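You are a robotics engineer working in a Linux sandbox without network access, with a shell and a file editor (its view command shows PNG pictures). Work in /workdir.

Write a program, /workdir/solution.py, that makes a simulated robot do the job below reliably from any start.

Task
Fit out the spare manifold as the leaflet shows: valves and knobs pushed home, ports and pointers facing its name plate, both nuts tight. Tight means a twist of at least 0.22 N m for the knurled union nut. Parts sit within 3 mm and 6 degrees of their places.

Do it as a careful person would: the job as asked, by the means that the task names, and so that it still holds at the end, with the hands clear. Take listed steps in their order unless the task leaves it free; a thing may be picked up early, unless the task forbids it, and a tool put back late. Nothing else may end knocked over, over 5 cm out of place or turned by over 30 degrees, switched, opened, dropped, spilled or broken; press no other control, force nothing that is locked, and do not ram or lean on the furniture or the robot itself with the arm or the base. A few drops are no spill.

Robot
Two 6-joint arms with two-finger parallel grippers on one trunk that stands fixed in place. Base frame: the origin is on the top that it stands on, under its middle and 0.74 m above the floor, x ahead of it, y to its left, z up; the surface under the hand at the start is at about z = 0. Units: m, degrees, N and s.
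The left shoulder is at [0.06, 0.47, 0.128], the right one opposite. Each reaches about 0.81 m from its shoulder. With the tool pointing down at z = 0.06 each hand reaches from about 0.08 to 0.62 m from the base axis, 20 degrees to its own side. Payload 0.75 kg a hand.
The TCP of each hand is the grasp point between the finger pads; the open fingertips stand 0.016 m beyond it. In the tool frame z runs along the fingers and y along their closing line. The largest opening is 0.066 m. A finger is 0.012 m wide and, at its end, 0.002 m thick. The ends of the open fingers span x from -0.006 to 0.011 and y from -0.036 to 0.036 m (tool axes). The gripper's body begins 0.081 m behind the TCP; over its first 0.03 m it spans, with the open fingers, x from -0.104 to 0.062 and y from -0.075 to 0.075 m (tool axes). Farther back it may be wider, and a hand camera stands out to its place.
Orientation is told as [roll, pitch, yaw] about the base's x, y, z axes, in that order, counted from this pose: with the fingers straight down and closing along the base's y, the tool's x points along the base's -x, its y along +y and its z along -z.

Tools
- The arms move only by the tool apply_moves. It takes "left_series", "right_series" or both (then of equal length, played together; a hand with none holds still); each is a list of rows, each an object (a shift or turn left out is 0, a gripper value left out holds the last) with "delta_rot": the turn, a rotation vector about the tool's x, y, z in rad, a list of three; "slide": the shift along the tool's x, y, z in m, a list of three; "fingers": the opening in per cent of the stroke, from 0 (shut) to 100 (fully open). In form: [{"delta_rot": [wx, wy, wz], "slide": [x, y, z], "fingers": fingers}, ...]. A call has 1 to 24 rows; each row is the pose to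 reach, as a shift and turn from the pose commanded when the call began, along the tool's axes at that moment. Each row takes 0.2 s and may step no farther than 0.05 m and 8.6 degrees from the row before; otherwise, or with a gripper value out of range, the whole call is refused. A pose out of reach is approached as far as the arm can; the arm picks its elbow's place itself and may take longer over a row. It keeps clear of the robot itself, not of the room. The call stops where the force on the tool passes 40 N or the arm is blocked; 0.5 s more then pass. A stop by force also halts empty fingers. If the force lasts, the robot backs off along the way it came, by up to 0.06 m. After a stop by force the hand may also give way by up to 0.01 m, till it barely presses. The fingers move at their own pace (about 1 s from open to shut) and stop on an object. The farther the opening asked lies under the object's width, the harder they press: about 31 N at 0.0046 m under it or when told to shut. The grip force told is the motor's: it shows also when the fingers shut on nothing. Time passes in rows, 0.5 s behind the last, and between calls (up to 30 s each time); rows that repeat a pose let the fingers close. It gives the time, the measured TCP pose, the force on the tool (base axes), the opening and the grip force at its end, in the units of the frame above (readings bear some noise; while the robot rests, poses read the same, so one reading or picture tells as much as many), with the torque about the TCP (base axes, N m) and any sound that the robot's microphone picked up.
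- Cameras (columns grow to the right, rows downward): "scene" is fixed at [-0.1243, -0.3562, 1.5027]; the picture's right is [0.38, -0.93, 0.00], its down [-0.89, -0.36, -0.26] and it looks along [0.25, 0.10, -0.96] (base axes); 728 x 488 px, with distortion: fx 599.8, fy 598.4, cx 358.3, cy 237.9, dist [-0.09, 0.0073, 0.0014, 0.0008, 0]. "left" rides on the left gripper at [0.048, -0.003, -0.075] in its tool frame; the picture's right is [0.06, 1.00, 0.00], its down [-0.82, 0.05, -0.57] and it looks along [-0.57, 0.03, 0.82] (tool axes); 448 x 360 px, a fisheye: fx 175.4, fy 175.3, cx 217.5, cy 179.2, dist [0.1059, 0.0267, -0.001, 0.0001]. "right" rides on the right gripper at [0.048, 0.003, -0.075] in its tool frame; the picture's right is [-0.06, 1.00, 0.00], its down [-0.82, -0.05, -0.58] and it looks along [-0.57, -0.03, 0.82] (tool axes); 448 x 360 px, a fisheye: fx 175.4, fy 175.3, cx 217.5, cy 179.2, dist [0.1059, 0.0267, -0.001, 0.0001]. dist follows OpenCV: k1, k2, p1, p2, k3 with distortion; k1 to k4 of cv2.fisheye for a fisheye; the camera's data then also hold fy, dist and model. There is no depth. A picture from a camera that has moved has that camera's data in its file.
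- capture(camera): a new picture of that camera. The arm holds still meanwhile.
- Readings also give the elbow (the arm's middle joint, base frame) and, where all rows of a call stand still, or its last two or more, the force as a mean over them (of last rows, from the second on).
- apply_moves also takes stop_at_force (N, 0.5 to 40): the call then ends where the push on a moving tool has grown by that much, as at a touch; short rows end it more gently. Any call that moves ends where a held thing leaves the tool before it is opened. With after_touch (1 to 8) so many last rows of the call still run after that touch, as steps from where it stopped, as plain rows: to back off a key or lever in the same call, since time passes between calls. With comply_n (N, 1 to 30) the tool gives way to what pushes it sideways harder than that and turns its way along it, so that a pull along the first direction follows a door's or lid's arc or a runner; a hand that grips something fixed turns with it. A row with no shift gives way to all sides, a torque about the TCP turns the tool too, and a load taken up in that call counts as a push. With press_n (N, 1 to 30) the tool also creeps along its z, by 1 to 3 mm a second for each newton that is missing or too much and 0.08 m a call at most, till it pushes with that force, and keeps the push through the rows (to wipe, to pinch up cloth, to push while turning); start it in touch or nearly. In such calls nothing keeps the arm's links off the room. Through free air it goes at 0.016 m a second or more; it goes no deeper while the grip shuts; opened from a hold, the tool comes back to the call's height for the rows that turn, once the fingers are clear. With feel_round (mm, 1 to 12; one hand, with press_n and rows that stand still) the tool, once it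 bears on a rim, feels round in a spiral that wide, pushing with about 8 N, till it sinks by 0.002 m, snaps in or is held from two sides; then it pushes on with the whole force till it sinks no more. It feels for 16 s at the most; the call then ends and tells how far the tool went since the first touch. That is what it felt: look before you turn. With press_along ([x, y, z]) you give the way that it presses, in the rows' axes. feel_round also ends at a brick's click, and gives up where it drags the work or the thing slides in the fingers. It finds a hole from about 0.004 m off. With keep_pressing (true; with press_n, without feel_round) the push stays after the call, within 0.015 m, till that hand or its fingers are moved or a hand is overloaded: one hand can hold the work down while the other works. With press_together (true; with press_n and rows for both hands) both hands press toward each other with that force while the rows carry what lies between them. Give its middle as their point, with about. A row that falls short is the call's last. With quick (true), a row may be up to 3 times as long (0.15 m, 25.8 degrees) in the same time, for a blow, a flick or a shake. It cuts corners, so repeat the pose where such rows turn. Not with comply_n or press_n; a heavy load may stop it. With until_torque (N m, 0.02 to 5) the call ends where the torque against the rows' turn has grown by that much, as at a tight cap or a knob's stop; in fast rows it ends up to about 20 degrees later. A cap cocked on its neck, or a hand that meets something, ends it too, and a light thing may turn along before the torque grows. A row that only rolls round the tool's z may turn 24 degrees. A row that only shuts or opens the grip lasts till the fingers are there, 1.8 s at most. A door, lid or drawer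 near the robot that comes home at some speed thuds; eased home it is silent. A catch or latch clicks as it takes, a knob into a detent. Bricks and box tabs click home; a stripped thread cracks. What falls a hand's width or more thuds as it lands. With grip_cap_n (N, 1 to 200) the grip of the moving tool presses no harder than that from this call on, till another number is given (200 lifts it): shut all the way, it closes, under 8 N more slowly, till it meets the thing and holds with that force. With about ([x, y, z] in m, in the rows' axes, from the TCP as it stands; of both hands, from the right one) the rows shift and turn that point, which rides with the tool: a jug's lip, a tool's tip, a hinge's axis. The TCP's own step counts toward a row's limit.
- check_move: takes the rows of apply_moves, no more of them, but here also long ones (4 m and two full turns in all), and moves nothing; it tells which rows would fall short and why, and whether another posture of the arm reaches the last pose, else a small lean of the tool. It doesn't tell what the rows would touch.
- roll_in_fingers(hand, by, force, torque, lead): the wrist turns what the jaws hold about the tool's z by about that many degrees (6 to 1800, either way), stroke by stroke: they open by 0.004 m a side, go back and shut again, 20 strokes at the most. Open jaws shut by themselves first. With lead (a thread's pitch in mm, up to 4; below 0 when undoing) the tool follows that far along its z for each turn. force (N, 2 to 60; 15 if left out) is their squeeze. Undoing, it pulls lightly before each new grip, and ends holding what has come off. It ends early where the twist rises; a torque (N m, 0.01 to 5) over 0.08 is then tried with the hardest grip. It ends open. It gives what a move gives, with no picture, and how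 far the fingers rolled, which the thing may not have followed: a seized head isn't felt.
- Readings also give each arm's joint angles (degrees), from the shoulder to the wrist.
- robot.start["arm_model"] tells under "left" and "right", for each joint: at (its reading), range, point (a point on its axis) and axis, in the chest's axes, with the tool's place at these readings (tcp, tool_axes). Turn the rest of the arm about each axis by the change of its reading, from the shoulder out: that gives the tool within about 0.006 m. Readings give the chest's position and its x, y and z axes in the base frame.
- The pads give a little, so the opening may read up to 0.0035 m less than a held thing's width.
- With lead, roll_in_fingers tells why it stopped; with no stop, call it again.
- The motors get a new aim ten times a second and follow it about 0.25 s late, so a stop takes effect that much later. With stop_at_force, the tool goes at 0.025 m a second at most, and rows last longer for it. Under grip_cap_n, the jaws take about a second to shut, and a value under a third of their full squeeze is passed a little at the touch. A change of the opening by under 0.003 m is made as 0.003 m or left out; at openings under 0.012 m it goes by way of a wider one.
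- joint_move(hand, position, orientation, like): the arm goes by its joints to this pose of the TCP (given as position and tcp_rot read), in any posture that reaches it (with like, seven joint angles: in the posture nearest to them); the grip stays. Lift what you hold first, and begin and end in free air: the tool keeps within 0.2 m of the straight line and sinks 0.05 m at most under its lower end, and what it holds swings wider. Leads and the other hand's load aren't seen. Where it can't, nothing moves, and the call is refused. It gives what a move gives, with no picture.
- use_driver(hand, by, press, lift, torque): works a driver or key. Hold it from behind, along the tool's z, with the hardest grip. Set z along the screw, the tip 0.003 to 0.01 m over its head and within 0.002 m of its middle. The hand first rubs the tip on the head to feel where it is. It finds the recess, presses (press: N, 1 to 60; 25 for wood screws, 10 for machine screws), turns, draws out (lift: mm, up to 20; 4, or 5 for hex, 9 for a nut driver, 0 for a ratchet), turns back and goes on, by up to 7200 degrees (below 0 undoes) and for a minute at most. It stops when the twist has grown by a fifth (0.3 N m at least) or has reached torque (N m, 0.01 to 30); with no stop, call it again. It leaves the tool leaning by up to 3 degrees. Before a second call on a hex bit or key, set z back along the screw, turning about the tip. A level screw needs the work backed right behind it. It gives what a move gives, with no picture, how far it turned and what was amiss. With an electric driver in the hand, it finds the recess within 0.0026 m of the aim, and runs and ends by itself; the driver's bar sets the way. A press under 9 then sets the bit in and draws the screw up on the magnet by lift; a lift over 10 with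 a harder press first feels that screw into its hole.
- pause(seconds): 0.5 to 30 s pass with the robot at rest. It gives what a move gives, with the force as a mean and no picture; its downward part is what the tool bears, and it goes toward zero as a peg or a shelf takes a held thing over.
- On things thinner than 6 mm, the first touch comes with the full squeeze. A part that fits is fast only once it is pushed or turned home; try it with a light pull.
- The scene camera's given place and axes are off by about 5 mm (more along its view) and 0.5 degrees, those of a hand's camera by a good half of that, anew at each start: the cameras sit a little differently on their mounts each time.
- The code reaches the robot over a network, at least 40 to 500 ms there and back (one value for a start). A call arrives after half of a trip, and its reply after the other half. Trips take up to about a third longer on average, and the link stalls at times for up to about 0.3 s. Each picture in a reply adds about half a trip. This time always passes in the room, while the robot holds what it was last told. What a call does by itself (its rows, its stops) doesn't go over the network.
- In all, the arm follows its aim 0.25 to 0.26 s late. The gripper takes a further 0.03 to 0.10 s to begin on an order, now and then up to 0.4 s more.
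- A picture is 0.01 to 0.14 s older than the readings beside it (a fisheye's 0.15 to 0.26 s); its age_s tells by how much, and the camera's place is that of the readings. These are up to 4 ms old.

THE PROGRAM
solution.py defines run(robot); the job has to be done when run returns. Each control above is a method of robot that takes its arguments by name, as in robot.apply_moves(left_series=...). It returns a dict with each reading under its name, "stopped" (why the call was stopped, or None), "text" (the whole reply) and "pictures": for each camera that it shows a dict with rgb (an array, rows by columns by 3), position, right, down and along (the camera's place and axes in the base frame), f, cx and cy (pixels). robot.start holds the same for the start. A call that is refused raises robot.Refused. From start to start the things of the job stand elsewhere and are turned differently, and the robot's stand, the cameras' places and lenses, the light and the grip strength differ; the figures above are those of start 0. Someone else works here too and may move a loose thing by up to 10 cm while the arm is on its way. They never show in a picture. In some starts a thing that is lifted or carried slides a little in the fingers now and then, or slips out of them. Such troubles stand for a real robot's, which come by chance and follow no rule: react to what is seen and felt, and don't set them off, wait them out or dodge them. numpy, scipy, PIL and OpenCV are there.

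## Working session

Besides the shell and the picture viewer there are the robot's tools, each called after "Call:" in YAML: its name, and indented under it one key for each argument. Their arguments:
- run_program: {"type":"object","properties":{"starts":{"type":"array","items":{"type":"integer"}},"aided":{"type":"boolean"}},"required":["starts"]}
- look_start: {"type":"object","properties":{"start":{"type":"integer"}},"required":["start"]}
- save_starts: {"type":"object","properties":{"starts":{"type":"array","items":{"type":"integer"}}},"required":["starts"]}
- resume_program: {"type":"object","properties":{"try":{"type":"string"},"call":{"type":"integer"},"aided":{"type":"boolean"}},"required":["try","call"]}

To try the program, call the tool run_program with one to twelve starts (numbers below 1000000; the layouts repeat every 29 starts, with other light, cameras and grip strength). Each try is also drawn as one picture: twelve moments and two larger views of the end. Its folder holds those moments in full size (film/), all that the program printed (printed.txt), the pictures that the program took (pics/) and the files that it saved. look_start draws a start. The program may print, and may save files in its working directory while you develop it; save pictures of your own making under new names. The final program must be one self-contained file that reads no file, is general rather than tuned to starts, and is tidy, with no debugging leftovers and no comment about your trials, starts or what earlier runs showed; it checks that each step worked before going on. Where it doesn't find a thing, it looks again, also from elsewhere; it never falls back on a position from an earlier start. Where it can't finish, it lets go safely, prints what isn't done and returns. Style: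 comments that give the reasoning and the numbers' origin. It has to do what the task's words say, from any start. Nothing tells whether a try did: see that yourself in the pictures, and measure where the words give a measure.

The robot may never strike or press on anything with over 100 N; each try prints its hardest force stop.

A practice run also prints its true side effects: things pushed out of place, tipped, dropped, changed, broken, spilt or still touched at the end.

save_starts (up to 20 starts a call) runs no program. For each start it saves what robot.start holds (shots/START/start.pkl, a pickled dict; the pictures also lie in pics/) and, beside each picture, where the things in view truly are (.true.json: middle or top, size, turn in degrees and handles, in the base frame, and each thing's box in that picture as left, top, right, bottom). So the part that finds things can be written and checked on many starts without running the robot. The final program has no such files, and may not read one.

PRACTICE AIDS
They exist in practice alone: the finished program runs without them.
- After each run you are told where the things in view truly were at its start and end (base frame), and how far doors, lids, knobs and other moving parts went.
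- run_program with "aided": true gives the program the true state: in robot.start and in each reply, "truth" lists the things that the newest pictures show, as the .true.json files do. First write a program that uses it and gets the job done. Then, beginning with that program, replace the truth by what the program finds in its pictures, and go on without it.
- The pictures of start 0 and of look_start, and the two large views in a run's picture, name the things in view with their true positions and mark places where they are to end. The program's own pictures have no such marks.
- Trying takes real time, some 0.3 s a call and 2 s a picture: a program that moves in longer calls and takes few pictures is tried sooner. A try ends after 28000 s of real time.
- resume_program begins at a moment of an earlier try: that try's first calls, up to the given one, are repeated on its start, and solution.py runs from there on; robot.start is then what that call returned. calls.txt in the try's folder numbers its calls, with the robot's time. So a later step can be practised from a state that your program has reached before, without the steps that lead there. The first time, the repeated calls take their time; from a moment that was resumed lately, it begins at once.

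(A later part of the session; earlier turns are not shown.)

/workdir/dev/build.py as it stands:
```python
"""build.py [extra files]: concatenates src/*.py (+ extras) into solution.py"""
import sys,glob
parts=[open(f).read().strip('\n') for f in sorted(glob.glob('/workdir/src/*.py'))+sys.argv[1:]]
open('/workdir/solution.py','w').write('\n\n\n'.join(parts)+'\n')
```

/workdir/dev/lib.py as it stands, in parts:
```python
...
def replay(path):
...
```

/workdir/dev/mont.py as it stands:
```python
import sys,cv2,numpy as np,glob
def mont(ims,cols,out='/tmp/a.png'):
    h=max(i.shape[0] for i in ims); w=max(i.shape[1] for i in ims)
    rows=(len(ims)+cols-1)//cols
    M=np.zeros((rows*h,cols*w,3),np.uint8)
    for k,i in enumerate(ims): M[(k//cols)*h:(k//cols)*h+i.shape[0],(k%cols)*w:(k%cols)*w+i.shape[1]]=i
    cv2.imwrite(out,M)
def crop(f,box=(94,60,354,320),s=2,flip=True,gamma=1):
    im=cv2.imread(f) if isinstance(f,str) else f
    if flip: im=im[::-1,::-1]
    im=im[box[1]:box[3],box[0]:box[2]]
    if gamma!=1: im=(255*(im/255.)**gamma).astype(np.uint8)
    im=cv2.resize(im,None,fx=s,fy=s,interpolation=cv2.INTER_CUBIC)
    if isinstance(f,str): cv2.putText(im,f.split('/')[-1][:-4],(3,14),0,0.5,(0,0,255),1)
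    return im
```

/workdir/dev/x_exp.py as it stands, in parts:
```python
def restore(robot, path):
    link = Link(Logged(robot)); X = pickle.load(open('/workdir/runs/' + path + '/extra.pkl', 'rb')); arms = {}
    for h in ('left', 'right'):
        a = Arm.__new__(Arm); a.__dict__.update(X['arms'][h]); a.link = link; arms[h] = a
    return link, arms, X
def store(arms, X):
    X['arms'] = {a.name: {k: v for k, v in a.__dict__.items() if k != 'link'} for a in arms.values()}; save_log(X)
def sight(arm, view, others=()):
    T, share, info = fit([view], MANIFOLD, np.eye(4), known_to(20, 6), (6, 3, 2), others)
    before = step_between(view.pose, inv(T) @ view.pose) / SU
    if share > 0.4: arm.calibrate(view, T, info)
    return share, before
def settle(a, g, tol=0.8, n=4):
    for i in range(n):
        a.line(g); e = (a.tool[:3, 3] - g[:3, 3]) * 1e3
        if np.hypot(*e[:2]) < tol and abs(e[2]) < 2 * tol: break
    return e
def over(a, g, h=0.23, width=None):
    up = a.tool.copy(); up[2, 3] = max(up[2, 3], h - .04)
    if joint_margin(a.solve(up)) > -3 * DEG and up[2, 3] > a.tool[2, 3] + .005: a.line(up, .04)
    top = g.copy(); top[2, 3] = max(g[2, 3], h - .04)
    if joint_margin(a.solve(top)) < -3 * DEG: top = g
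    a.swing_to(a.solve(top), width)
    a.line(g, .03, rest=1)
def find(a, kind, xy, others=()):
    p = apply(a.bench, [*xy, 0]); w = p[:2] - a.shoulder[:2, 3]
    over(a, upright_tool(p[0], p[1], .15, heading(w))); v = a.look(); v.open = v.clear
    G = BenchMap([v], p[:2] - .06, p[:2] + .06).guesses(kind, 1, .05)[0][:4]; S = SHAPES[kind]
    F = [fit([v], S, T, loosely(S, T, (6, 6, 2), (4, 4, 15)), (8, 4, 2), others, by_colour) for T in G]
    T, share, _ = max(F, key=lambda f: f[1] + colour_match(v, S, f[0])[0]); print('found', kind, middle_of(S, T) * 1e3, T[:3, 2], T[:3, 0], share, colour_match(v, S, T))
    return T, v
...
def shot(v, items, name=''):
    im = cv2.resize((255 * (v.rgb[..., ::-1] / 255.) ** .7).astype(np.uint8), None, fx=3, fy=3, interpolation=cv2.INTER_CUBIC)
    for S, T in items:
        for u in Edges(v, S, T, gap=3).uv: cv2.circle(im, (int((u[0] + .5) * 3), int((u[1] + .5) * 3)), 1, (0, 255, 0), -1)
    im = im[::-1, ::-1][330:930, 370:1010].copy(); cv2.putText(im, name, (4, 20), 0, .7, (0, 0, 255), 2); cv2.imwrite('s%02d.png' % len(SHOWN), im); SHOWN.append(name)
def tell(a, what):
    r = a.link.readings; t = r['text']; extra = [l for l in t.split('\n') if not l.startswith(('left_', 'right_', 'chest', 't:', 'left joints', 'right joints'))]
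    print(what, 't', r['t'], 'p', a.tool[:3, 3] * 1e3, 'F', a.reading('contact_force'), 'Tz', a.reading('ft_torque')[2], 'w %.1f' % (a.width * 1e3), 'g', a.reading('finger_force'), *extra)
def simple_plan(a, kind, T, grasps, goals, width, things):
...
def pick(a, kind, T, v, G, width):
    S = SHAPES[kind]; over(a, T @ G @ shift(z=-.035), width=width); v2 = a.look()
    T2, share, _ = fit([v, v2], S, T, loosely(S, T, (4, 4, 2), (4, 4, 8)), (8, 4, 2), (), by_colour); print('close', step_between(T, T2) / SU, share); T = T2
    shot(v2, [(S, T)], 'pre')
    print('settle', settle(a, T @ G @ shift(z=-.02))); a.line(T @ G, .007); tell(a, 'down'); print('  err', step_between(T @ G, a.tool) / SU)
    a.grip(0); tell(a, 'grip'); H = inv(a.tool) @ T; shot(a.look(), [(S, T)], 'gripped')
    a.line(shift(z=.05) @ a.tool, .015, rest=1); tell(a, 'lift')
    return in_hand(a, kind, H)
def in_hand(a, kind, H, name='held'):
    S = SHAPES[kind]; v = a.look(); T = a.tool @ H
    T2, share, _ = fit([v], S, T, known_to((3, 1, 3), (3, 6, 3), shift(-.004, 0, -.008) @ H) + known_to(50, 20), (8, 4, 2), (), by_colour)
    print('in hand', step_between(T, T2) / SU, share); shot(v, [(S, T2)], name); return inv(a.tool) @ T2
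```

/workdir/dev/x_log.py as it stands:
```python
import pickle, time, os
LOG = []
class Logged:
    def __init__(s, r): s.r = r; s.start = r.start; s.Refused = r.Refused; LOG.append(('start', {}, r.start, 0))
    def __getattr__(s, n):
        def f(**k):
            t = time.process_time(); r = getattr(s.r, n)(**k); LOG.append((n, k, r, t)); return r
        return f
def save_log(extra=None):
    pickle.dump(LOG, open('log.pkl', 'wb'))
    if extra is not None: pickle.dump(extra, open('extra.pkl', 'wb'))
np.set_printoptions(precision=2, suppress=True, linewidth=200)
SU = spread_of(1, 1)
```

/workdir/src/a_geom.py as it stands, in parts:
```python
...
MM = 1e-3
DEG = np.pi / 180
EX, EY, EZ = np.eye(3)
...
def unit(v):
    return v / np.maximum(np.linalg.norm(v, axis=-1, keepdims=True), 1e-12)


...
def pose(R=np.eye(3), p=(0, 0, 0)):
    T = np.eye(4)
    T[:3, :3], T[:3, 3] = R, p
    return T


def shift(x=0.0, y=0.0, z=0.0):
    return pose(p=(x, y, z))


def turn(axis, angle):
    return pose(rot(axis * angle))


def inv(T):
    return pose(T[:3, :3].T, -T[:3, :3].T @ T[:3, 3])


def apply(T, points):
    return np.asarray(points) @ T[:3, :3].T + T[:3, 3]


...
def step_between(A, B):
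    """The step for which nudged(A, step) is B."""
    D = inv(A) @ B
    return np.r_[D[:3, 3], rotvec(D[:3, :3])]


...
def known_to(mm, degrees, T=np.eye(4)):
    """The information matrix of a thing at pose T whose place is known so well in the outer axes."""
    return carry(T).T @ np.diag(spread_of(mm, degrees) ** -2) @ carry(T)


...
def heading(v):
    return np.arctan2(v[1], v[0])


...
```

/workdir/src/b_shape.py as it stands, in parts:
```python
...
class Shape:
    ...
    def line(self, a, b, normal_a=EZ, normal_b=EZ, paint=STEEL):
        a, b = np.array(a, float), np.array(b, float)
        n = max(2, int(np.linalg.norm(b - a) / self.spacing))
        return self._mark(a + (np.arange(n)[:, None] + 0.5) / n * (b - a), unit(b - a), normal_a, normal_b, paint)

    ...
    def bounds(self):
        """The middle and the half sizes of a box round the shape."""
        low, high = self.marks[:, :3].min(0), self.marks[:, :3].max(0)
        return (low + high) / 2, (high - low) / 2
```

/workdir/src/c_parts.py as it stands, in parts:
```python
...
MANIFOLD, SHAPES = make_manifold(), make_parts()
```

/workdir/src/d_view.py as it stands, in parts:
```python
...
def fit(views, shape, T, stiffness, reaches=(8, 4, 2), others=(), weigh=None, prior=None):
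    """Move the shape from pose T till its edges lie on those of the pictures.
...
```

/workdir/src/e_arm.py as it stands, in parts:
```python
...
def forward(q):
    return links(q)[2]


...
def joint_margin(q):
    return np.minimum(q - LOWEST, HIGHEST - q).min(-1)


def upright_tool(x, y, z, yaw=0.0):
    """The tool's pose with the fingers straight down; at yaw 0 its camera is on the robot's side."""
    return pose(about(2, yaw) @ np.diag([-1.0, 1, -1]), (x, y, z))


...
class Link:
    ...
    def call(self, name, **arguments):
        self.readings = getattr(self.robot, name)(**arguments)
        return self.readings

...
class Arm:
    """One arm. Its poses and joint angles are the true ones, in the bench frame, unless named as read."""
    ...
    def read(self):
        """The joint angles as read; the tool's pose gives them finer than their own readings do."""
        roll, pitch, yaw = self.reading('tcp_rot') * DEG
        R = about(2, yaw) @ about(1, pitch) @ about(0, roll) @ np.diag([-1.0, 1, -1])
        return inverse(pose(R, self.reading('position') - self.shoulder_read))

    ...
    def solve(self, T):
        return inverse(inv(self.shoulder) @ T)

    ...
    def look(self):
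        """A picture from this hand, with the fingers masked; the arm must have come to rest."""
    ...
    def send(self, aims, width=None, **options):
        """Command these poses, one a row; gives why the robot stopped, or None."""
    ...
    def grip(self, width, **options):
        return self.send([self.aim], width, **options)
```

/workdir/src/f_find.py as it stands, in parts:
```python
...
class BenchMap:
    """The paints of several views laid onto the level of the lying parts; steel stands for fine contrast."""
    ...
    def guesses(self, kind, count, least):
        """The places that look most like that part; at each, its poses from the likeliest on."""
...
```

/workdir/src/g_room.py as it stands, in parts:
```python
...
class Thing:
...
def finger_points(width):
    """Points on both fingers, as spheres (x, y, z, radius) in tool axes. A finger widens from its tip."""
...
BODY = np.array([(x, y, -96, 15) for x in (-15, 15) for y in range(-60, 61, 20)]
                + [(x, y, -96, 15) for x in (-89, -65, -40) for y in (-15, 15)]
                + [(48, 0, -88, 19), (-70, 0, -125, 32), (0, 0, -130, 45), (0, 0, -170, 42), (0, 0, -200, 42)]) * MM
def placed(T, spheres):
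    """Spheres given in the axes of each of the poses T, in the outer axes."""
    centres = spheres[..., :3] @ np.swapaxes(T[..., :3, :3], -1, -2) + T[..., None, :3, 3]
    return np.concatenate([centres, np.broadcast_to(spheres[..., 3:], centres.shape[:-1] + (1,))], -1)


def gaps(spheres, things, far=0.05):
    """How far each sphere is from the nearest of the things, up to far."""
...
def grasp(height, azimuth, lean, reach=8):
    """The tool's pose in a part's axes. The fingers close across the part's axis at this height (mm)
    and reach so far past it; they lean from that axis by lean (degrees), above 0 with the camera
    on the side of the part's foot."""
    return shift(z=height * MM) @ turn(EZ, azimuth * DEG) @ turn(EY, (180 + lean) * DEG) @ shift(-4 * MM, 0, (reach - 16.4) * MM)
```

Call:
resume_program:
  try: "006_start0"
  call: 93

```text
start 0: the program ran to its end; ended at 133 s after 32 calls; force stops 0; side effects: none; picture: runs/007_start0/film.png
truly, at the start (base frame, m): centring ring middle [0.174, 0.233, 0.006], turned -80.0 degrees; hose nipple middle [0.201, -0.023, 0.01], turned -122.0 degrees; centring ring middle [0.275, 0.083, 0.007], turned 16.0 degrees; blanking plug middle [0.085, 0.103, 0.02], turned -26.0 degrees; manifold y valve middle [0.069, -0.17, 0.015], turned 123.0 degrees; cream stem knob middle [0.124, 0.162, 0.012], turned -118.0 degrees; manifold y valve middle [0.204, -0.577, 0.015], turned -45.0 degrees; cream stem knob middle [0.389, 0.33, 0.012], turned 123.0 degrees; manifold y valve middle [0.207, -0.201, 0.018], turned 165.0 degrees; cream stem knob middle [0.507, 0.038, 0.012], turned 167.0 degrees; manifold y valve middle [0.362, -0.586, 0.015], turned -92.0 degrees; cream stem knob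 middle [0.172, -0.099, 0.012], turned 115.0 degrees; knurled union nut middle [0.338, -0.183, 0.016], turned 8.0 degrees; knurled union nut middle [0.44, -0.037, 0.013], turned 34.0 degrees; fittings board middle [0.335, 0.17, 0.015], turned -90.0 degrees; valve board middle [0.335, -0.435, 0.011], turned -90.0 degrees
truly, at the end (base frame, m): centring ring middle [0.174, 0.233, 0.006], turned -80.0 degrees; hose nipple middle [0.201, -0.023, 0.01], turned -122.0 degrees; centring ring middle [0.275, 0.083, 0.007], turned 16.0 degrees; blanking plug middle [0.085, 0.103, 0.02], turned -26.0 degrees; manifold y valve middle [0.29, -0.136, 0.111], turned 149.0 degrees; cream stem knob middle [0.124, 0.162, 0.012], turned -118.0 degrees; manifold y valve middle [0.204, -0.577, 0.015], turned -45.0 degrees; cream stem knob middle [0.389, 0.33, 0.012], turned 123.0 degrees; manifold y valve middle [0.207, -0.201, 0.018], turned 165.0 degrees; cream stem knob middle [0.507, 0.038, 0.012], turned 167.0 degrees; manifold y valve middle [0.362, -0.586, 0.015], turned -92.0 degrees; cream stem knob middle [0.172, -0.099, 0.012], turned 115.0 degrees; knurled union nut middle [0.338, -0.183, 0.016], turned 8.0 degrees; knurled union nut middle [0.44, -0.037, 0.013], turned 34.0 degrees; black thumb nut middle [0.285, 0.494, 0.124], turned -90.0 degrees; black thumb nut middle [0.285, 0.406, 0.124], turned -90.0 degrees
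found valve [-211.07  -50.45   13.41] [0.84 0.54 0.  ] [-0.54  0.84 -0.02] 0.8644011353615667 (np.float32(0.92665315), np.float64(1.0))
plan (np.float64(0.00305194240372947), np.float64(0.0310628578021908), array([ 77.08,  11.61, 123.23,  18.44,  65.2 ,  34.4 ]), array([ 81.83,  27.53, 103.79, -57.14,  88.68, 135.89]))
close [ 0.08 -0.71  0.29 -0.31  0.04 -0.34] 0.8597309608378001
settle [ 0.28  0.25 -0.21]
down t 113.3 p [-214.74  -76.15   18.94] F [1.1 2.9 4.7] Tz 0.1 w 44.1 g 0.1
  err [-0.7  -1.14 -0.16 -0.28 -0.22  0.25]
grip t 114.3 p [-215.64  -76.17   18.24] F [ 0.5 -3.1  5.5] Tz -0.12 w 24.9 g 30.9
lift t 116.0 p [-214.78  -75.83   66.37] F [-0.7  0.7 -8.4] Tz -0.12 w 24.5 g 31.0
in hand [ 0.49 -4.97  0.51 -5.12  1.4  -0.11] 0.6135151075071656
(np.float64(0.6552908868096847), array([ 0.69,  0.89,  0.23,  0.3 , -0.07,  0.1 ]))
in hand [ 1.38  5.68  0.1   5.02 -1.3   1.14] 0.6629685360486934
[0.19 0.17 0.6 ]
calls 21
z20 t 125.0 p [ -4.65 -31.89 107.71] F [-0.9 -1.6  5.8] Tz -0.26 w 29.1 g 30.9
     part [  0.64 -31.9   86.72]
z16 t 125.8 p [ -3.74 -31.42 106.61] F [ 0.7 -0.2 10.7] Tz -0.29 w 29.1 g 31.2
     part [  1.59 -31.43  85.64]
z12 t 126.5 p [ -3.01 -31.19 100.18] F [4.1 6.4 6.9] Tz -0.23 w 29.1 g 31.3
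     part [  2.18 -31.12  79.17]
z8 t 127.3 p [ -3.06 -31.25  94.56] F [6.2 1.  9.1] Tz -0.01 w 29.1 g 31.2
     part [  2.09 -31.12  73.54]
z4 t 128.1 p [ -3.16 -31.07  93.76] F [ 8.3  5.4 12.4] Tz 0.12 w 29.1 g 31.1
     part [  2.06 -30.88  72.76]
z0 t 128.9 p [ -3.21 -31.16  92.67] F [ 8.9 10.  18.4] Tz -0.3 w 29.1 g 30.6
     part [  2.19 -31.02  71.71]
in hand [-2.29  0.33 -0.01  0.07  0.23  0.43] 0.8139264743672775
(np.float64(0.5899185022914576), array([-0.16,  1.45,  0.07,  0.65,  0.17, -0.06]))
final [-0.38 -0.66  6.34  0.21  0.55  1.09] 0.8151897716090268
```

```bash
cd /workdir; cat > dev/shots.py <<'E'
import sys; sys.path.insert(0,'/workdir/dev')
from mont import *
fs=sorted(glob.glob(f'/workdir/runs/{sys.argv[1]}*/s[0-9][0-9].png')); cols=int(sys.argv[2]) if len(sys.argv)>2 else 4
if len(sys.argv)>3: fs=[fs[int(i)] for i in sys.argv[3].split(',')]
w=min(640,1600//cols)
mont([cv2.resize(cv2.imread(f),(w,w*600//640),interpolation=cv2.INTER_AREA) for f in fs],cols)
E
python dev/shots.py 007 4
```

```text
(no output)
```

View /tmp/a.png

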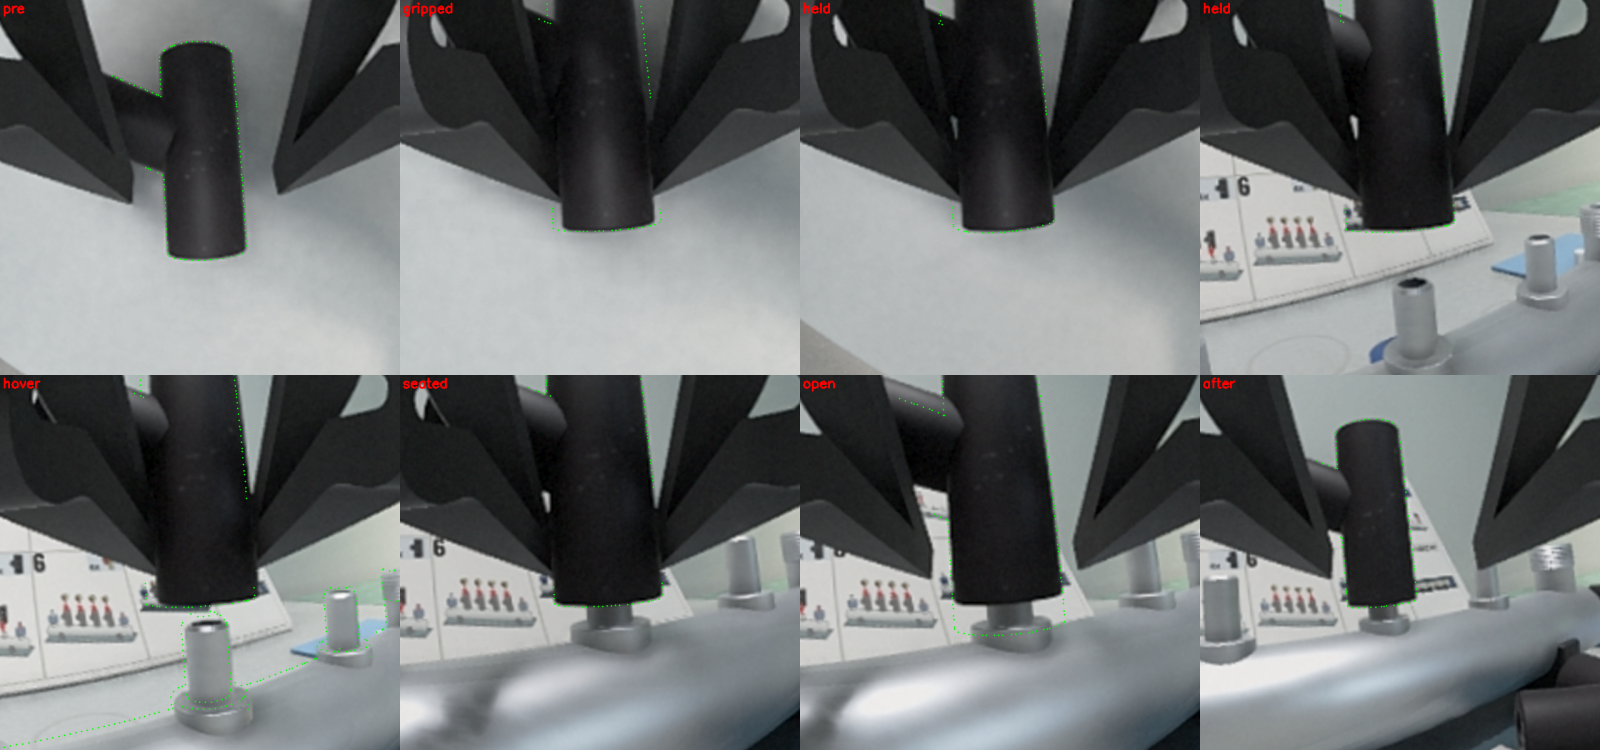

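```bash
cd /workdir; tail -2 runs/007_start0/calls.txt; python - <<'E'
import pickle
L=pickle.load(open('/workdir/runs/007_start0/log.pkl','rb'))
print([(r['t'],r['right_width']) for n,k,r,t in L if 'right_width' in r])
E
cat > dev/x3.py <<'E'
def run(robot):
    link, arms, X = restore(robot, '007_start0'); a = arms['right']; man = [Thing('m', MANIFOLD, np.eye(4))]; S = SHAPES['valve']
    try:
        T = X['valve']; T = shift(0, -.032, T[2, 3]) @ turn(EZ, heading(T[:3, 0])); goal = shift(0, -.032, .0652) @ turn(EZ, np.pi)
        G = min([grasp(70, az, 0) for az in (0, 180)], key=lambda G: abs(a.solve(goal @ G)[5]) + abs(a.solve(T @ G)[5]))
        over(a, shift(z=.04) @ T @ G, width=.045); v = a.look(); print(sight(a, v, [(S, T)])); shot(v, [], 'top')
        T2, share, _ = fit([v], S, T, known_to((1, 1, 3), (2, 2, 10)), (6, 3, 2), (), by_colour); print('valve', step_between(T, T2) / SU, share); T = T2
        print(settle(a, shift(z=.02) @ T @ G)); a.line(T @ G, .007); a.grip(0); tell(a, 'grip'); H = inv(a.tool) @ T
        g = goal.copy(); g[2, 3] = T[2, 3]; a.line(g @ inv(H), rest=1); tell(a, 'turned'); shot(a.look(), [(S, a.tool @ H)], 'turned')
        for n in (8, 16, 24, 30):
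            a.send([a.aim] * 8, press_n=n); tell(a, 'press %d' % n); print('    part', (a.tool @ H)[:3, 3] * 1e3)
        a.aim = forward(a.read + a.sag); link.call('pause', seconds=.5)
        shot(a.look(), [(S, goal)], 'pressed')
        a.send([a.aim @ turn(EZ, k * 3 * DEG) for k in range(1, 4)]); tell(a, 'twist'); print(heading((a.tool @ H)[:3, 0]) / DEG)
        a.grip(.045); tell(a, 'open'); a.line(shift(z=.04) @ a.tool, rest=1); tell(a, 'up'); v = a.look()
        T2, share, _ = fit([v], S, goal, known_to((1, 1, 3), (2, 2, 10)), (6, 3, 2), (), by_colour); print('valve', step_between(goal, T2) / SU, share); shot(v, [(S, T2)], 'after'); X['valve'] = T2
        man.append(Thing('valve', S, T2)); print('calls', len(LOG) - 1)
        T, v = find(a, 'knob', (.178, -.095)); S = SHAPES['knob']; side = np.sign(T[2, 1])
        grasps = [grasp(7, az, lean, 5.5) for az in (side * 47, side * 47 + 180, -side * 47, -side * 47 + 180) for lean in (65, -65, 55, -55)]
        goals = [shift(0, -.032, .1432) @ turn(EZ, y * DEG) for y in range(0, 360, 15)]
        G, goal = simple_plan(a, 'knob', T, grasps, goals, .038, man)
        H = pick(a, 'knob', T, v, G, .038); X['H'] = H; X['goal'] = goal
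        over(a, shift(z=.04) @ goal @ inv(H)); v = a.look(); print(sight(a, v, [(S, a.tool @ H), (SHAPES['valve'], X['valve'])])); H = in_hand(a, 'knob', H); tell(a, 'over')
        print(settle(a, shift(z=.024) @ goal @ inv(H), .6, 6)); link.call('pause', seconds=.5); v = a.look(); shot(v, [(SHAPES['valve'], X['valve']), (S, a.tool @ H)], 'hover')
        X['H'] = H; print('calls', len(LOG) - 1)
        for z in (17, 12, 8, 4):
            a.line(shift(z=z * MM) @ goal @ inv(H), rest=1); tell(a, 'z%d' % z); print('     part', (a.tool @ H)[:3, 3] * 1e3)
        in_hand(a, 'knob', H, 'seated')
        a.grip(.04); a.line(a.tool @ shift(z=-.04), .015, rest=1); v = a.look()
        T2, share, _ = fit([v], S, goal, known_to((2, 2, 10), (4, 4, 15)), (10, 6, 3, 2), (), by_colour); print('final', step_between(goal, T2) / SU, share); X['knob'] = T2
        shot(v, [(S, T2)], 'after')
    finally:
        store(arms, X)
E
python dev/build.py dev/x_log.py dev/x_exp.py dev/x3.py
```

```text
124 132.6 s apply_moves
125 132.7 s capture
[(100.6, 0.0659), (103.6, 0.0659), (104.8, 0.0659), (106.1, 0.0659), (108.6, 0.0441), (110.4, 0.0441), (111.3, 0.0441), (112.1, 0.0441), (113.3, 0.0441), (114.3, 0.0249), (116.0, 0.0245), (117.6, 0.0245), (121.4, 0.0247), (122.8, 0.0247), (124.0, 0.026), (125.0, 0.0291), (125.8, 0.0291), (126.5, 0.0291), (127.3, 0.0291), (128.1, 0.0291), (128.9, 0.0291), (130.9, 0.0441), (132.6, 0.0441)]
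```

Call:
resume_program:
  try: "007_start0"
  call: 125

```text
start 0: the program crashed; ended at 168 s after 24 calls; force stops 1, the hardest at 41 N; side effects: none; picture: runs/008_start0/film.png
truly, at the start (base frame, m): centring ring middle [0.174, 0.233, 0.006], turned -80.0 degrees; hose nipple middle [0.201, -0.023, 0.01], turned -122.0 degrees; centring ring middle [0.275, 0.083, 0.007], turned 16.0 degrees; blanking plug middle [0.085, 0.103, 0.02], turned -26.0 degrees; manifold y valve middle [0.069, -0.17, 0.015], turned 123.0 degrees; cream stem knob middle [0.124, 0.162, 0.012], turned -118.0 degrees; manifold y valve middle [0.204, -0.577, 0.015], turned -45.0 degrees; cream stem knob middle [0.389, 0.33, 0.012], turned 123.0 degrees; manifold y valve middle [0.207, -0.201, 0.018], turned 165.0 degrees; cream stem knob middle [0.507, 0.038, 0.012], turned 167.0 degrees; manifold y valve middle [0.362, -0.586, 0.015], turned -92.0 degrees; cream stem knob middle [0.172, -0.099, 0.012], turned 115.0 degrees; knurled union nut middle [0.338, -0.183, 0.016], turned 8.0 degrees; knurled union nut middle [0.44, -0.037, 0.013], turned 34.0 degrees; fittings board middle [0.335, 0.17, 0.015], turned -90.0 degrees; valve board middle [0.335, -0.435, 0.011], turned -90.0 degrees
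truly, at the end (base frame, m): centring ring middle [0.174, 0.233, 0.006], turned -80.0 degrees; hose nipple middle [0.201, -0.023, 0.01], turned -122.0 degrees; centring ring middle [0.275, 0.083, 0.007], turned 16.0 degrees; blanking plug middle [0.085, 0.103, 0.02], turned -26.0 degrees; manifold y valve middle [0.261, -0.153, 0.105], turned -90.0 degrees; cream stem knob middle [0.124, 0.162, 0.012], turned -118.0 degrees; manifold y valve middle [0.204, -0.577, 0.015], turned -45.0 degrees; cream stem knob middle [0.389, 0.33, 0.012], turned 123.0 degrees; manifold y valve middle [0.207, -0.201, 0.018], turned 165.0 degrees; cream stem knob middle [0.507, 0.038, 0.012], turned 167.0 degrees; manifold y valve middle [0.362, -0.586, 0.015], turned -92.0 degrees; cream stem knob middle [0.172, -0.099, 0.012], turned 115.0 degrees; knurled union nut middle [0.338, -0.183, 0.016], turned 8.0 degrees; knurled union nut middle [0.44, -0.037, 0.013], turned 34.0 degrees; black thumb nut middle [0.285, 0.494, 0.124], turned -90.0 degrees; black thumb nut middle [0.285, 0.406, 0.124], turned -90.0 degrees
(np.float64(0.7370389171581754), array([-0.16, -0.28,  0.01, -0.1 ,  0.11, -0.  ]))
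valve [-0.03 -0.15  0.21 -0.18  0.13 -1.52] 0.6804372071128177
[-0.16 -0.58 -1.08]
grip t 144.4 p [  3.47 -27.02 150.49] F [ 2.6  1.6 10.6] Tz -0.01 w 29.1 g 31.4
turned t 149.4 p [ -6.   -31.77 151.39] F [6.9 9.2 5.2] Tz -0.09 w 29.1 g 31.1
press 8 t 151.7 p [ -6.5  -32.69 151.29] F [ 4.1  5.1 12.2] Tz -0.09 w 29.1 g 31.1
    part [  0.16 -32.14  72.6 ]
press 16 t 153.9 p [ -5.17 -32.25 149.5 ] F [ 4.3  3.5 21.4] Tz -0.07 w 29.3 g 31.3
    part [  2.57 -30.41  70.93]
press 24 t 156.1 p [ -5.03 -32.34 141.54] F [ 0.2 -0.3 28.5] Tz -0.07 w 29.5 g 31.0 heard: snap
    part [  3.35 -29.6   63.05]
press 30 t 158.3 p [ -4.31 -32.5  136.86] F [-1.4 -4.1 39.2] Tz -0.12 w 29.5 g 31.0
    part [  4.54 -29.27  58.44]
twist t 160.4 p [ -3.92 -32.91 136.83] F [-0.3  0.4  2.2] Tz -0.16 w 29.5 g 31.4 stops so far: 1, the hardest at 41 N stopped in row 2 (right hand): the force on the tool passed its limit at 41 N (the readings are from after the stop); the commanded pose is now the measured one
178.571687440055
open t 161.4 p [ -4.62 -32.22 137.03] F [1.2 1.2 0. ] Tz -0.07 w 45.4 g 0.1 stops so far: 1, the hardest at 41 N
up t 162.8 p [ -1.41 -29.15 186.13] F [-3.2 -4.6 -6.3] Tz -0.03 w 45.4 g 0.1 stops so far: 1, the hardest at 41 N
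valve [-0.26 -0.07  1.12 -1.1   0.13  0.12] 0.707448671488269
calls 21
found knob [-107.66   20.19   11.98] [0.89 0.45 0.01] [-0.4   0.8  -0.44] 0.48839332849312916 (np.float32(0.86104316), np.float64(1.0))
Traceback (most recent call last):
  File "solution.py", line 1033, in run
    G, goal = simple_plan(a, 'knob', T, grasps, goals, .038, man)
              ~~~~~~~~~~~^^^^^^^^^^^^^^^^^^^^^^^^^^^^^^^^^^^^^^^^
  File "solution.py", line 998, in simple_plan
    print('plan', best[3:]); return best[1], best[2]
                  ~~~~^^^^
TypeError: 'NoneType' object is not subscriptable
```

```bash
cd /workdir
export OMP_NUM_THREADS=1; cat > /tmp/t.py <<'E'
import sys; sys.path.insert(0,'/workdir/dev')
from lib import *
L=pickle.load(open('/workdir/runs/008_start0/log.pkl','rb')); X=pickle.load(open('/workdir/runs/008_start0/extra.pkl','rb'))
for n,k,r,t in L[12:19]:
    if 'right_width' in r: print(n,k.get('press_n'),r['right_position'],r['right_contact_force'])
print(L[14][2]['text'][-400:], L[14][2].keys())
a=Arm.__new__(Arm); a.__dict__.update(X['arms']['right'])
z=unit(np.array([.89,.45,.01])); x=unit(np.array([-.4,.8,-.44])); y=unit(np.cross(z,x)); T=pose(np.c_[np.cross(y,z),y,z]); S=SHAPES['knob']; T[:3,3]=np.array([-107.66,20.19,11.98])*MM-T[:3,:3]@S.bounds[0]
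man=[Thing('m',MANIFOLD,np.eye(4))]
for az in (47,133,-47,-133):
  for lean in (65,-65,80):
    P=T@grasp(7,az,lean,5.5); f=placed(P,finger_points(.038)); b=placed(P,BODY)
    if P[2,2]<-.5: print(az,lean,a.solve(P)/DEG,np.array([f[:,2].min(),gaps(f,[Thing('k',S,T)]).min(),(b[:,2]-b[:,3]).min(),gaps(b,man).min()])*1e3)
E
python /tmp/t.py; python dev/shots.py 008 4; tail -4 runs/008_start0/calls.txt
```

```text
apply_moves 8 [0.2747, -0.151, 0.1506] [4.1, 5.1, 12.2]
apply_moves 16 [0.276, -0.1505, 0.1488] [4.3, 3.5, 21.4]
apply_moves 24 [0.2761, -0.1505, 0.1408] [0.2, -0.3, 28.5]
apply_moves 30 [0.2768, -0.1506, 0.1361] [-1.4, -4.1, 39.2]
pause None [0.2769, -0.1507, 0.1361] [-2.0, -4.5, 38.7]
apply_moves None [0.2772, -0.151, 0.1361] [-0.3, 0.4, 2.2]
force: [1.38, 0.8, 24.75]
right_ft_torque: [-0.63, 0.16, -0.07]
right_width: 0.0295
right_finger_force: 31.0
right_joint angles: [56.7, 5.5, 0.0, 100.0, -1.6, 72.0, -119.5]
right_elbow: [0.1078, -0.396, 0.421]
right joints allow a turn about the tool's z of: [290.0, -50.0]
chest position: [-0.0, -0.0, 0.1281]
chest axes: [[1.0, 0.0, 0.0003], [0.0, 1.0, -0.0001], [-0.0003, 0.0001, 1.0]]
heard: snap dict_keys(['stopped', 'text', 't', 'left_position', 'left_tcp_rot', 'left_contact_force', 'left_mean force', 'left_ft_torque', 'left_width', 'left_finger_force', 'left_joint angles', 'left_elbow', 'right_position', 'right_tcp_rot', 'right_contact_force', 'right_mean force', 'right_ft_torque', 'right_width', 'right_finger_force', 'right_joint angles', 'right_elbow', "right joints allow a turn about the tool's z of", 'chest position', 'chest axes', 'heard', 'pictures'])
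133 65 [  58.11   24.75  101.49   27.9    70.03 -165.77] [  1.55   4.15  64.34 -10.33]
133 80 [  61.76   16.13  112.48   24.46   52.22 -161.64] [ 2.42  4.01 81.41  8.37]
-47 -65 [57.71 26.12 99.84 27.73 70.43 14.07] [  1.55   4.13  51.6  -13.86]
146 162.9 s capture
147 166.6 s apply_moves
148 167.8 s apply_moves
149 167.8 s capture
```

View /tmp/a.png

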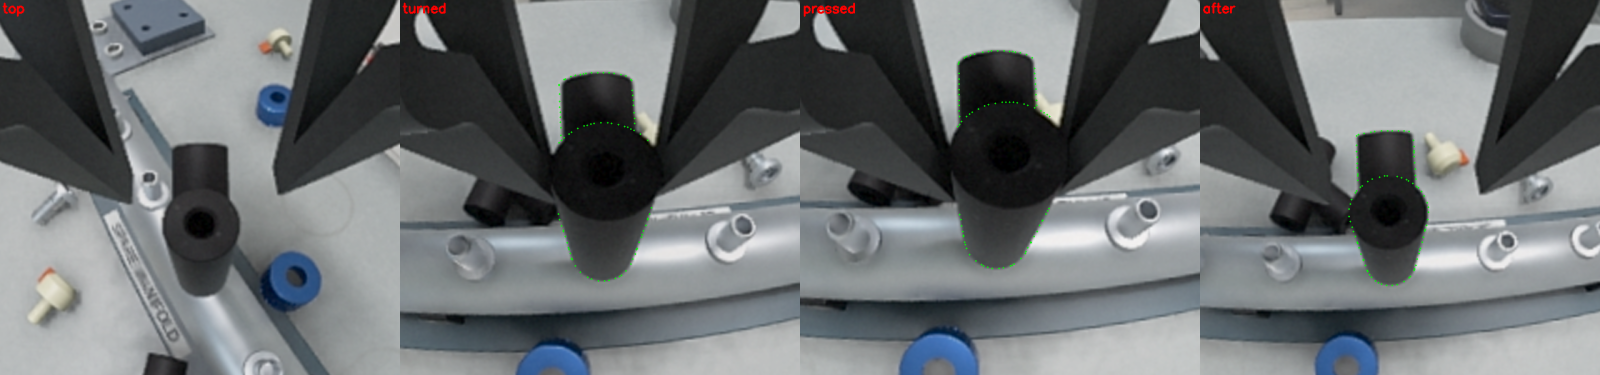

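```bash
cd /workdir; python - <<'E'
s=open('dev/x3.py').read()
a=s.index("        T = X['valve']; T = shift"); b=s.index("        T, v = find(a, 'knob'")
s=s[:a]+"        man.append(Thing('valve', S, X['valve']))\n"+s[b:]
s=s.replace("007_start0","008_start0").replace("(65, -65, 55, -55)","(80,)").replace("if c2","if c2")
s=s.replace("        a.grip(.04); a.line(a.tool","        print('calls', len(LOG) - 1); a.grip(.04); a.line(a.tool")
s=s.replace("    finally:","""        T = shift(0, -.032, T2[2, 3]) @ turn(EZ, heading(T2[:3, 0])); goal = shift(0, -.032, .144) @ turn(EZ, np.pi)
        G = min([grasp(8, az, 0, 5) for az in (0, 180)], key=lambda G: max(abs(a.solve(goal @ G)[5]), abs(a.solve(T @ G)[5])) + 10 * (abs(a.solve(goal @ G)[5] - a.solve(T @ G)[5]) > np.pi))
        over(a, shift(z=.03) @ T @ G, width=.045); v = a.look(); print(sight(a, v, [(S, T), (SHAPES['valve'], X['valve'])]))
        T2, share, _ = fit([v], S, T, known_to((1, 1, 3), (2, 2, 10)), (6, 3, 2), (), by_colour); print('knob', step_between(T, T2) / SU, share); T = T2; shot(v, [(S, T)], 'top')
        print(settle(a, shift(z=.02) @ T @ G)); a.line(T @ G, .007); a.grip(0); tell(a, 'grip'); H = inv(a.tool) @ T
        g = goal.copy(); g[2, 3] = T[2, 3]; a.line(g @ inv(H), rest=2); tell(a, 'turned'); shot(a.look(), [(S, a.tool @ H)], 'turned')
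        for n in (6, 10, 14, 18, 22):
            a.send([a.aim] * 8, press_n=n); tell(a, 'press %d' % n); print('    part', (a.tool @ H)[:3, 3] * 1e3)
            if link.readings.get('heard'): break
        a.send([a.aim @ shift(z=-.02)]); tell(a, 'eased'); a.aim = forward(a.read + a.sag)
        a.grip(.045); tell(a, 'open'); a.line(shift(z=.03) @ a.tool, rest=2); tell(a, 'up'); v = a.look()
        T2, share, _ = fit([v], S, goal, known_to((1, 1, 3), (2, 2, 10)), (6, 3, 2), (), by_colour); print('knob', step_between(goal, T2) / SU, share); shot(v, [(S, T2)], 'after'); X['knob'] = T2
    finally:""").replace("shift(0, -.032, .1432)","shift(0, -.032, .144)")
open('dev/x4.py','w').write(s)
E
python dev/build.py dev/x_log.py dev/x_exp.py dev/x4.py
```

```text
(no output)
```

Call:
resume_program:
  try: "008_start0"
  call: 149

```text
start 0: the program crashed; ended at 171 s after 4 calls; force stops 1, the hardest at 41 N; side effects: none; picture: runs/009_start0/film.png
truly, at the start (base frame, m): centring ring middle [0.174, 0.233, 0.006], turned -80.0 degrees; hose nipple middle [0.201, -0.023, 0.01], turned -122.0 degrees; centring ring middle [0.275, 0.083, 0.007], turned 16.0 degrees; blanking plug middle [0.085, 0.103, 0.02], turned -26.0 degrees; manifold y valve middle [0.069, -0.17, 0.015], turned 123.0 degrees; cream stem knob middle [0.124, 0.162, 0.012], turned -118.0 degrees; manifold y valve middle [0.204, -0.577, 0.015], turned -45.0 degrees; cream stem knob middle [0.389, 0.33, 0.012], turned 123.0 degrees; manifold y valve middle [0.207, -0.201, 0.018], turned 165.0 degrees; cream stem knob middle [0.507, 0.038, 0.012], turned 167.0 degrees; manifold y valve middle [0.362, -0.586, 0.015], turned -92.0 degrees; cream stem knob middle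 [0.172, -0.099, 0.012], turned 115.0 degrees; knurled union nut middle [0.338, -0.183, 0.016], turned 8.0 degrees; knurled union nut middle [0.44, -0.037, 0.013], turned 34.0 degrees; fittings board middle [0.335, 0.17, 0.015], turned -90.0 degrees; valve board middle [0.335, -0.435, 0.011], turned -90.0 degrees
truly, at the end (base frame, m): centring ring middle [0.174, 0.233, 0.006], turned -80.0 degrees; hose nipple middle [0.201, -0.023, 0.01], turned -122.0 degrees; centring ring middle [0.275, 0.083, 0.007], turned 16.0 degrees; blanking plug middle [0.085, 0.103, 0.02], turned -26.0 degrees; manifold y valve middle [0.261, -0.153, 0.105], turned -90.0 degrees; cream stem knob middle [0.124, 0.162, 0.012], turned -118.0 degrees; manifold y valve middle [0.204, -0.577, 0.015], turned -45.0 degrees; cream stem knob middle [0.389, 0.33, 0.012], turned 123.0 degrees; manifold y valve middle [0.207, -0.201, 0.018], turned 165.0 degrees; cream stem knob middle [0.507, 0.038, 0.012], turned 167.0 degrees; manifold y valve middle [0.362, -0.586, 0.015], turned -92.0 degrees; cream stem knob middle [0.172, -0.099, 0.012], turned 115.0 degrees; knurled union nut middle [0.338, -0.183, 0.016], turned 8.0 degrees; knurled union nut middle [0.44, -0.037, 0.013], turned 34.0 degrees; black thumb nut middle [0.285, 0.494, 0.124], turned -90.0 degrees; black thumb nut middle [0.285, 0.406, 0.124], turned -90.0 degrees
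found knob [-107.99   19.96   12.3 ] [0.9  0.44 0.02] [-0.39  0.8  -0.45] 0.5518844617488669 (np.float32(0.8584663), np.float64(1.0))
Traceback (most recent call last):
  File "solution.py", line 1020, in run
    G, goal = simple_plan(a, 'knob', T, grasps, goals, .038, man)
              ~~~~~~~~~~~^^^^^^^^^^^^^^^^^^^^^^^^^^^^^^^^^^^^^^^^
  File "solution.py", line 998, in simple_plan
    print('plan', best[3:]); return best[1], best[2]
                  ~~~~^^^^
TypeError: 'NoneType' object is not subscriptable
```

```bash
cd /workdir; python dev/shots.py 009 5
```

```text
Traceback (most recent call last):
  File "/workdir/dev/shots.py", line 6, in <module>
    mont([cv2.resize(cv2.imread(f),(w,w*600//640),interpolation=cv2.INTER_AREA) for f in fs],cols)
    ~~~~^^^^^^^^^^^^^^^^^^^^^^^^^^^^^^^^^^^^^^^^^^^^^^^^^^^^^^^^^^^^^^^^^^^^^^^^^^^^^^^^^^^^^^^^^^
  File "/workdir/dev/mont.py", line 3, in mont
    h=max(i.shape[0] for i in ims); w=max(i.shape[1] for i in ims)
ValueError: max() iterable argument is empty
```

View /tmp/a.png

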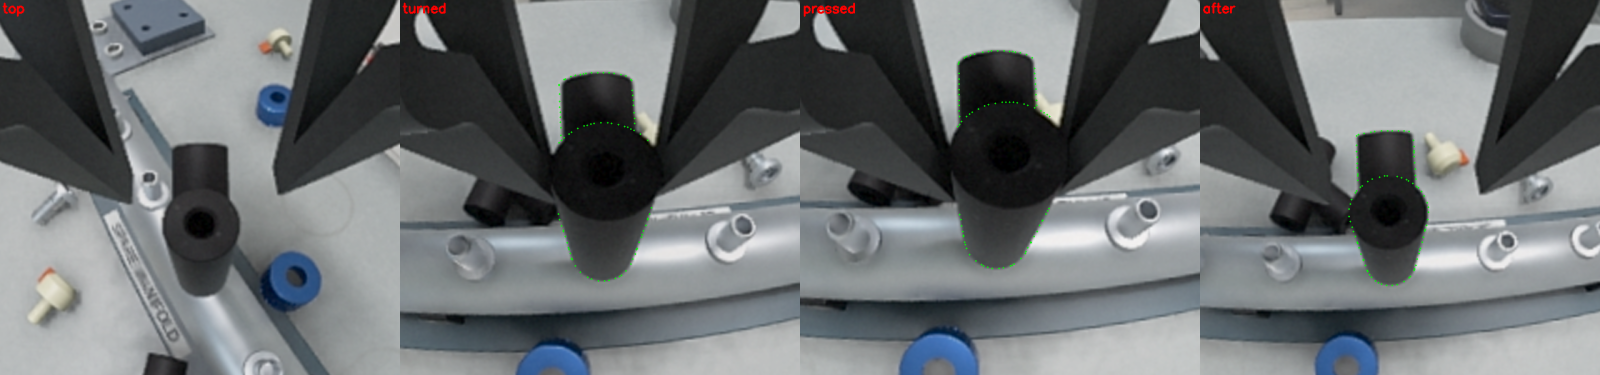

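```bash
cd /workdir; export OMP_NUM_THREADS=1; cat > /tmp/t.py <<'E'
import sys; sys.path.insert(0,'/workdir/dev')
from lib import *
exec(open('dev/x_log.py').read()); exec(open('dev/x_exp.py').read())
X=pickle.load(open('/workdir/runs/008_start0/extra.pkl','rb'))
a=Arm.__new__(Arm); a.__dict__.update(X['arms']['right'])
z=unit(np.array([.89,.45,.01])); x=unit(np.array([-.4,.8,-.44])); y=unit(np.cross(z,x)); T=pose(np.c_[np.cross(y,z),y,z]); S=SHAPES['knob']; T[:3,3]=np.array([-107.66,20.19,11.98])*MM-T[:3,:3]@S.bounds[0]
man=[Thing('m',MANIFOLD,np.eye(4)),Thing('v',SHAPES['valve'],X['valve'])]
for az,lean in ((133,80),(-47,-85),(133,85)):
    G=grasp(7,az,lean,5.5); P=T@G;  b=placed(P,BODY); print(az,lean,a.solve(P)/DEG,a.solve(P@shift(z=-.06))/DEG,gaps(b,man).min())
    for yw in range(0,360,30):
        goal=shift(0,-.032,.144)@turn(EZ,yw*DEG); q=a.solve(goal@G); b=placed(goal@G,BODY)
        if joint_margin(q)>0: print('   ',yw,q/DEG,gaps(b,man).min(),(b[:,2]-b[:,3]).min())
E
python /tmp/t.py
```

```text
133 80 [  61.76   16.13  112.48   24.46   52.22 -161.64] [  58.75    9.96  108.74   21.77   62.31 -159.76] -0.01761557299360909
    0 [ 80.43  35.29  86.14 -59.33 115.04 -48.18] 0.04267507390735414 0.06297586916245951
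    30 [ 86.69  20.77 112.42 -73.17  93.11 -45.12] 0.04771808372759885 0.06297586916245951
    60 [ 86.28   6.   136.53 -96.99  72.08 -37.82] 0.04738449121397634 0.06297586916245951
    90 [  69.04   -6.53  153.24 -145.83   50.97  -18.24] 0.04764438525301033 0.06297586916245951
    120 [ 36.98  -5.01 151.45 134.72  54.1   23.51] -0.005769215877583665 0.06297586916245951
    150 [ 23.41   8.41 132.85  91.99  75.55  39.42] -0.013767091438768723 0.06297586916245951
    180 [ 24.58  23.19 108.18  70.4   96.64  45.88] 0.04355906473535196 0.06297586916245951
    210 [ 31.46  37.63  81.76  57.58 118.74  48.32] 0.05 0.06297586916245951
-47 -85 [ 62.64  14.7  114.45  22.49  46.72  20.32] [ 59.98   7.58 111.67  19.79  56.75  22.25] -0.015484808947056724
    0 [ 80.56  36.48  86.21 -62.87 117.84 131.25] 0.04131796232686327 0.09678713624170657
    30 [ 86.89  22.18 112.66 -76.41  96.38 136.23] 0.03281677521997431 0.09678713624170657
    60 [  86.55    7.85  136.99 -100.48   76.63  145.37] 0.031416678933067266 0.09678713624170657
    90 [  69.22   -4.03  153.99 -148.61   58.54  164.83] 0.042991433336246804 0.09678713624170657
    120 [  36.75   -2.6   152.16  138.02   61.08 -160.11] 0.02079903823307126 0.09678713624170657
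    150 [  23.15   10.17  133.28   95.4    79.79 -143.48] 0.016594320120444015 0.09678713624170657
    180 [  24.4    24.55  108.39   73.65   99.8  -135.16] 0.041317962326863286 0.09678713624170657
133 85 [  63.36   13.65  115.95   22.62   46.1  -159.21] [  60.66    6.4   113.15   19.82   56.26 -157.2 ] -0.010525889594457438
    0 [ 80.62  37.4   86.28 -62.36 117.43 -47.73] 0.034749262450263906 0.05267084197719234
    30 [ 86.99  23.29 112.82 -76.2   96.15 -42.52] 0.044441597270123596 0.05267084197719234
    60 [  86.69    9.35  137.28 -100.77   77.04  -32.85] 0.04390068871517055 0.05267084197719234
    90 [  69.32   -1.95  154.44 -149.27   60.73  -13.71] 0.04062748428014564 0.05267084197719234
    120 [ 36.63  -0.61 152.58 138.75  62.93  18.12] -0.0041644589650622205 0.05267084197719234
    150 [ 23.01  11.59 133.54  95.59  80.03  34.84] -0.013083193809003281 0.05267084197719234
    180 [ 24.3   25.62 108.54  73.39  99.52  43.64] 0.03474926245026389 0.05267084197719234
```

```bash
cd /workdir; python - <<'E'
s=open('dev/x4.py').read()
s=s.replace("        T, v = find(a, 'knob', (.178, -.095))","        park(a); a = arms['left']; T, v = find(a, 'knob', (.131, .167))").replace("(80,)","(60, 70, 80, -70, -80)")
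s=s.replace("        T = shift(0, -.032, T2[2, 3])","        park(a); a = arms['right']; T = shift(0, -.032, T2[2, 3])")
open('dev/x4.py','w').write(s)
open('dev/x_exp.py','a').write('''def park(a):
    over(a, a.bench @ upright_tool(.3, .47 * a.side, .28))
''')
E
python dev/build.py dev/x_log.py dev/x_exp.py dev/x4.py
export OMP_NUM_THREADS=1; cat > /tmp/t.py <<'E'
import sys; sys.path.insert(0,'/workdir/dev')
from lib import *
arms,V=replay('runs/006_start0'); V=V[:6]+V[8:14]
exec(open('dev/x_log.py').read()); exec(open('dev/x_exp.py').read())
X=pickle.load(open('/workdir/runs/008_start0/extra.pkl','rb')); a=arms['left']; p=apply(a.bench,[.131,.167,0])
T=BenchMap(V,p[:2]-.05,p[:2]+.05).guesses('knob',1,.1)[0][0]; side=np.sign(T[2,1])
man=[Thing('m',MANIFOLD,np.eye(4)),Thing('v',SHAPES['valve'],X['valve'])]
grasps = [grasp(7, az, lean, 5.5) for az in (side * 47, side * 47 + 180, -side * 47, -side * 47 + 180) for lean in (60,70,80,-70,-80)]
simple_plan(a,'knob',T,grasps,[shift(0, -.032, .144) @ turn(EZ, y * DEG) for y in range(0, 360, 15)],.038,man)
E
python /tmp/t.py
```

```text
plan (np.float64(0.0029760154137435275), np.float64(0.03983786117393749), array([-78.65,  -5.18, 141.77,  -5.22,  25.68, 134.65]), array([-54.09,  49.47,  57.21, -86.17,  66.38, 103.95]))
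```

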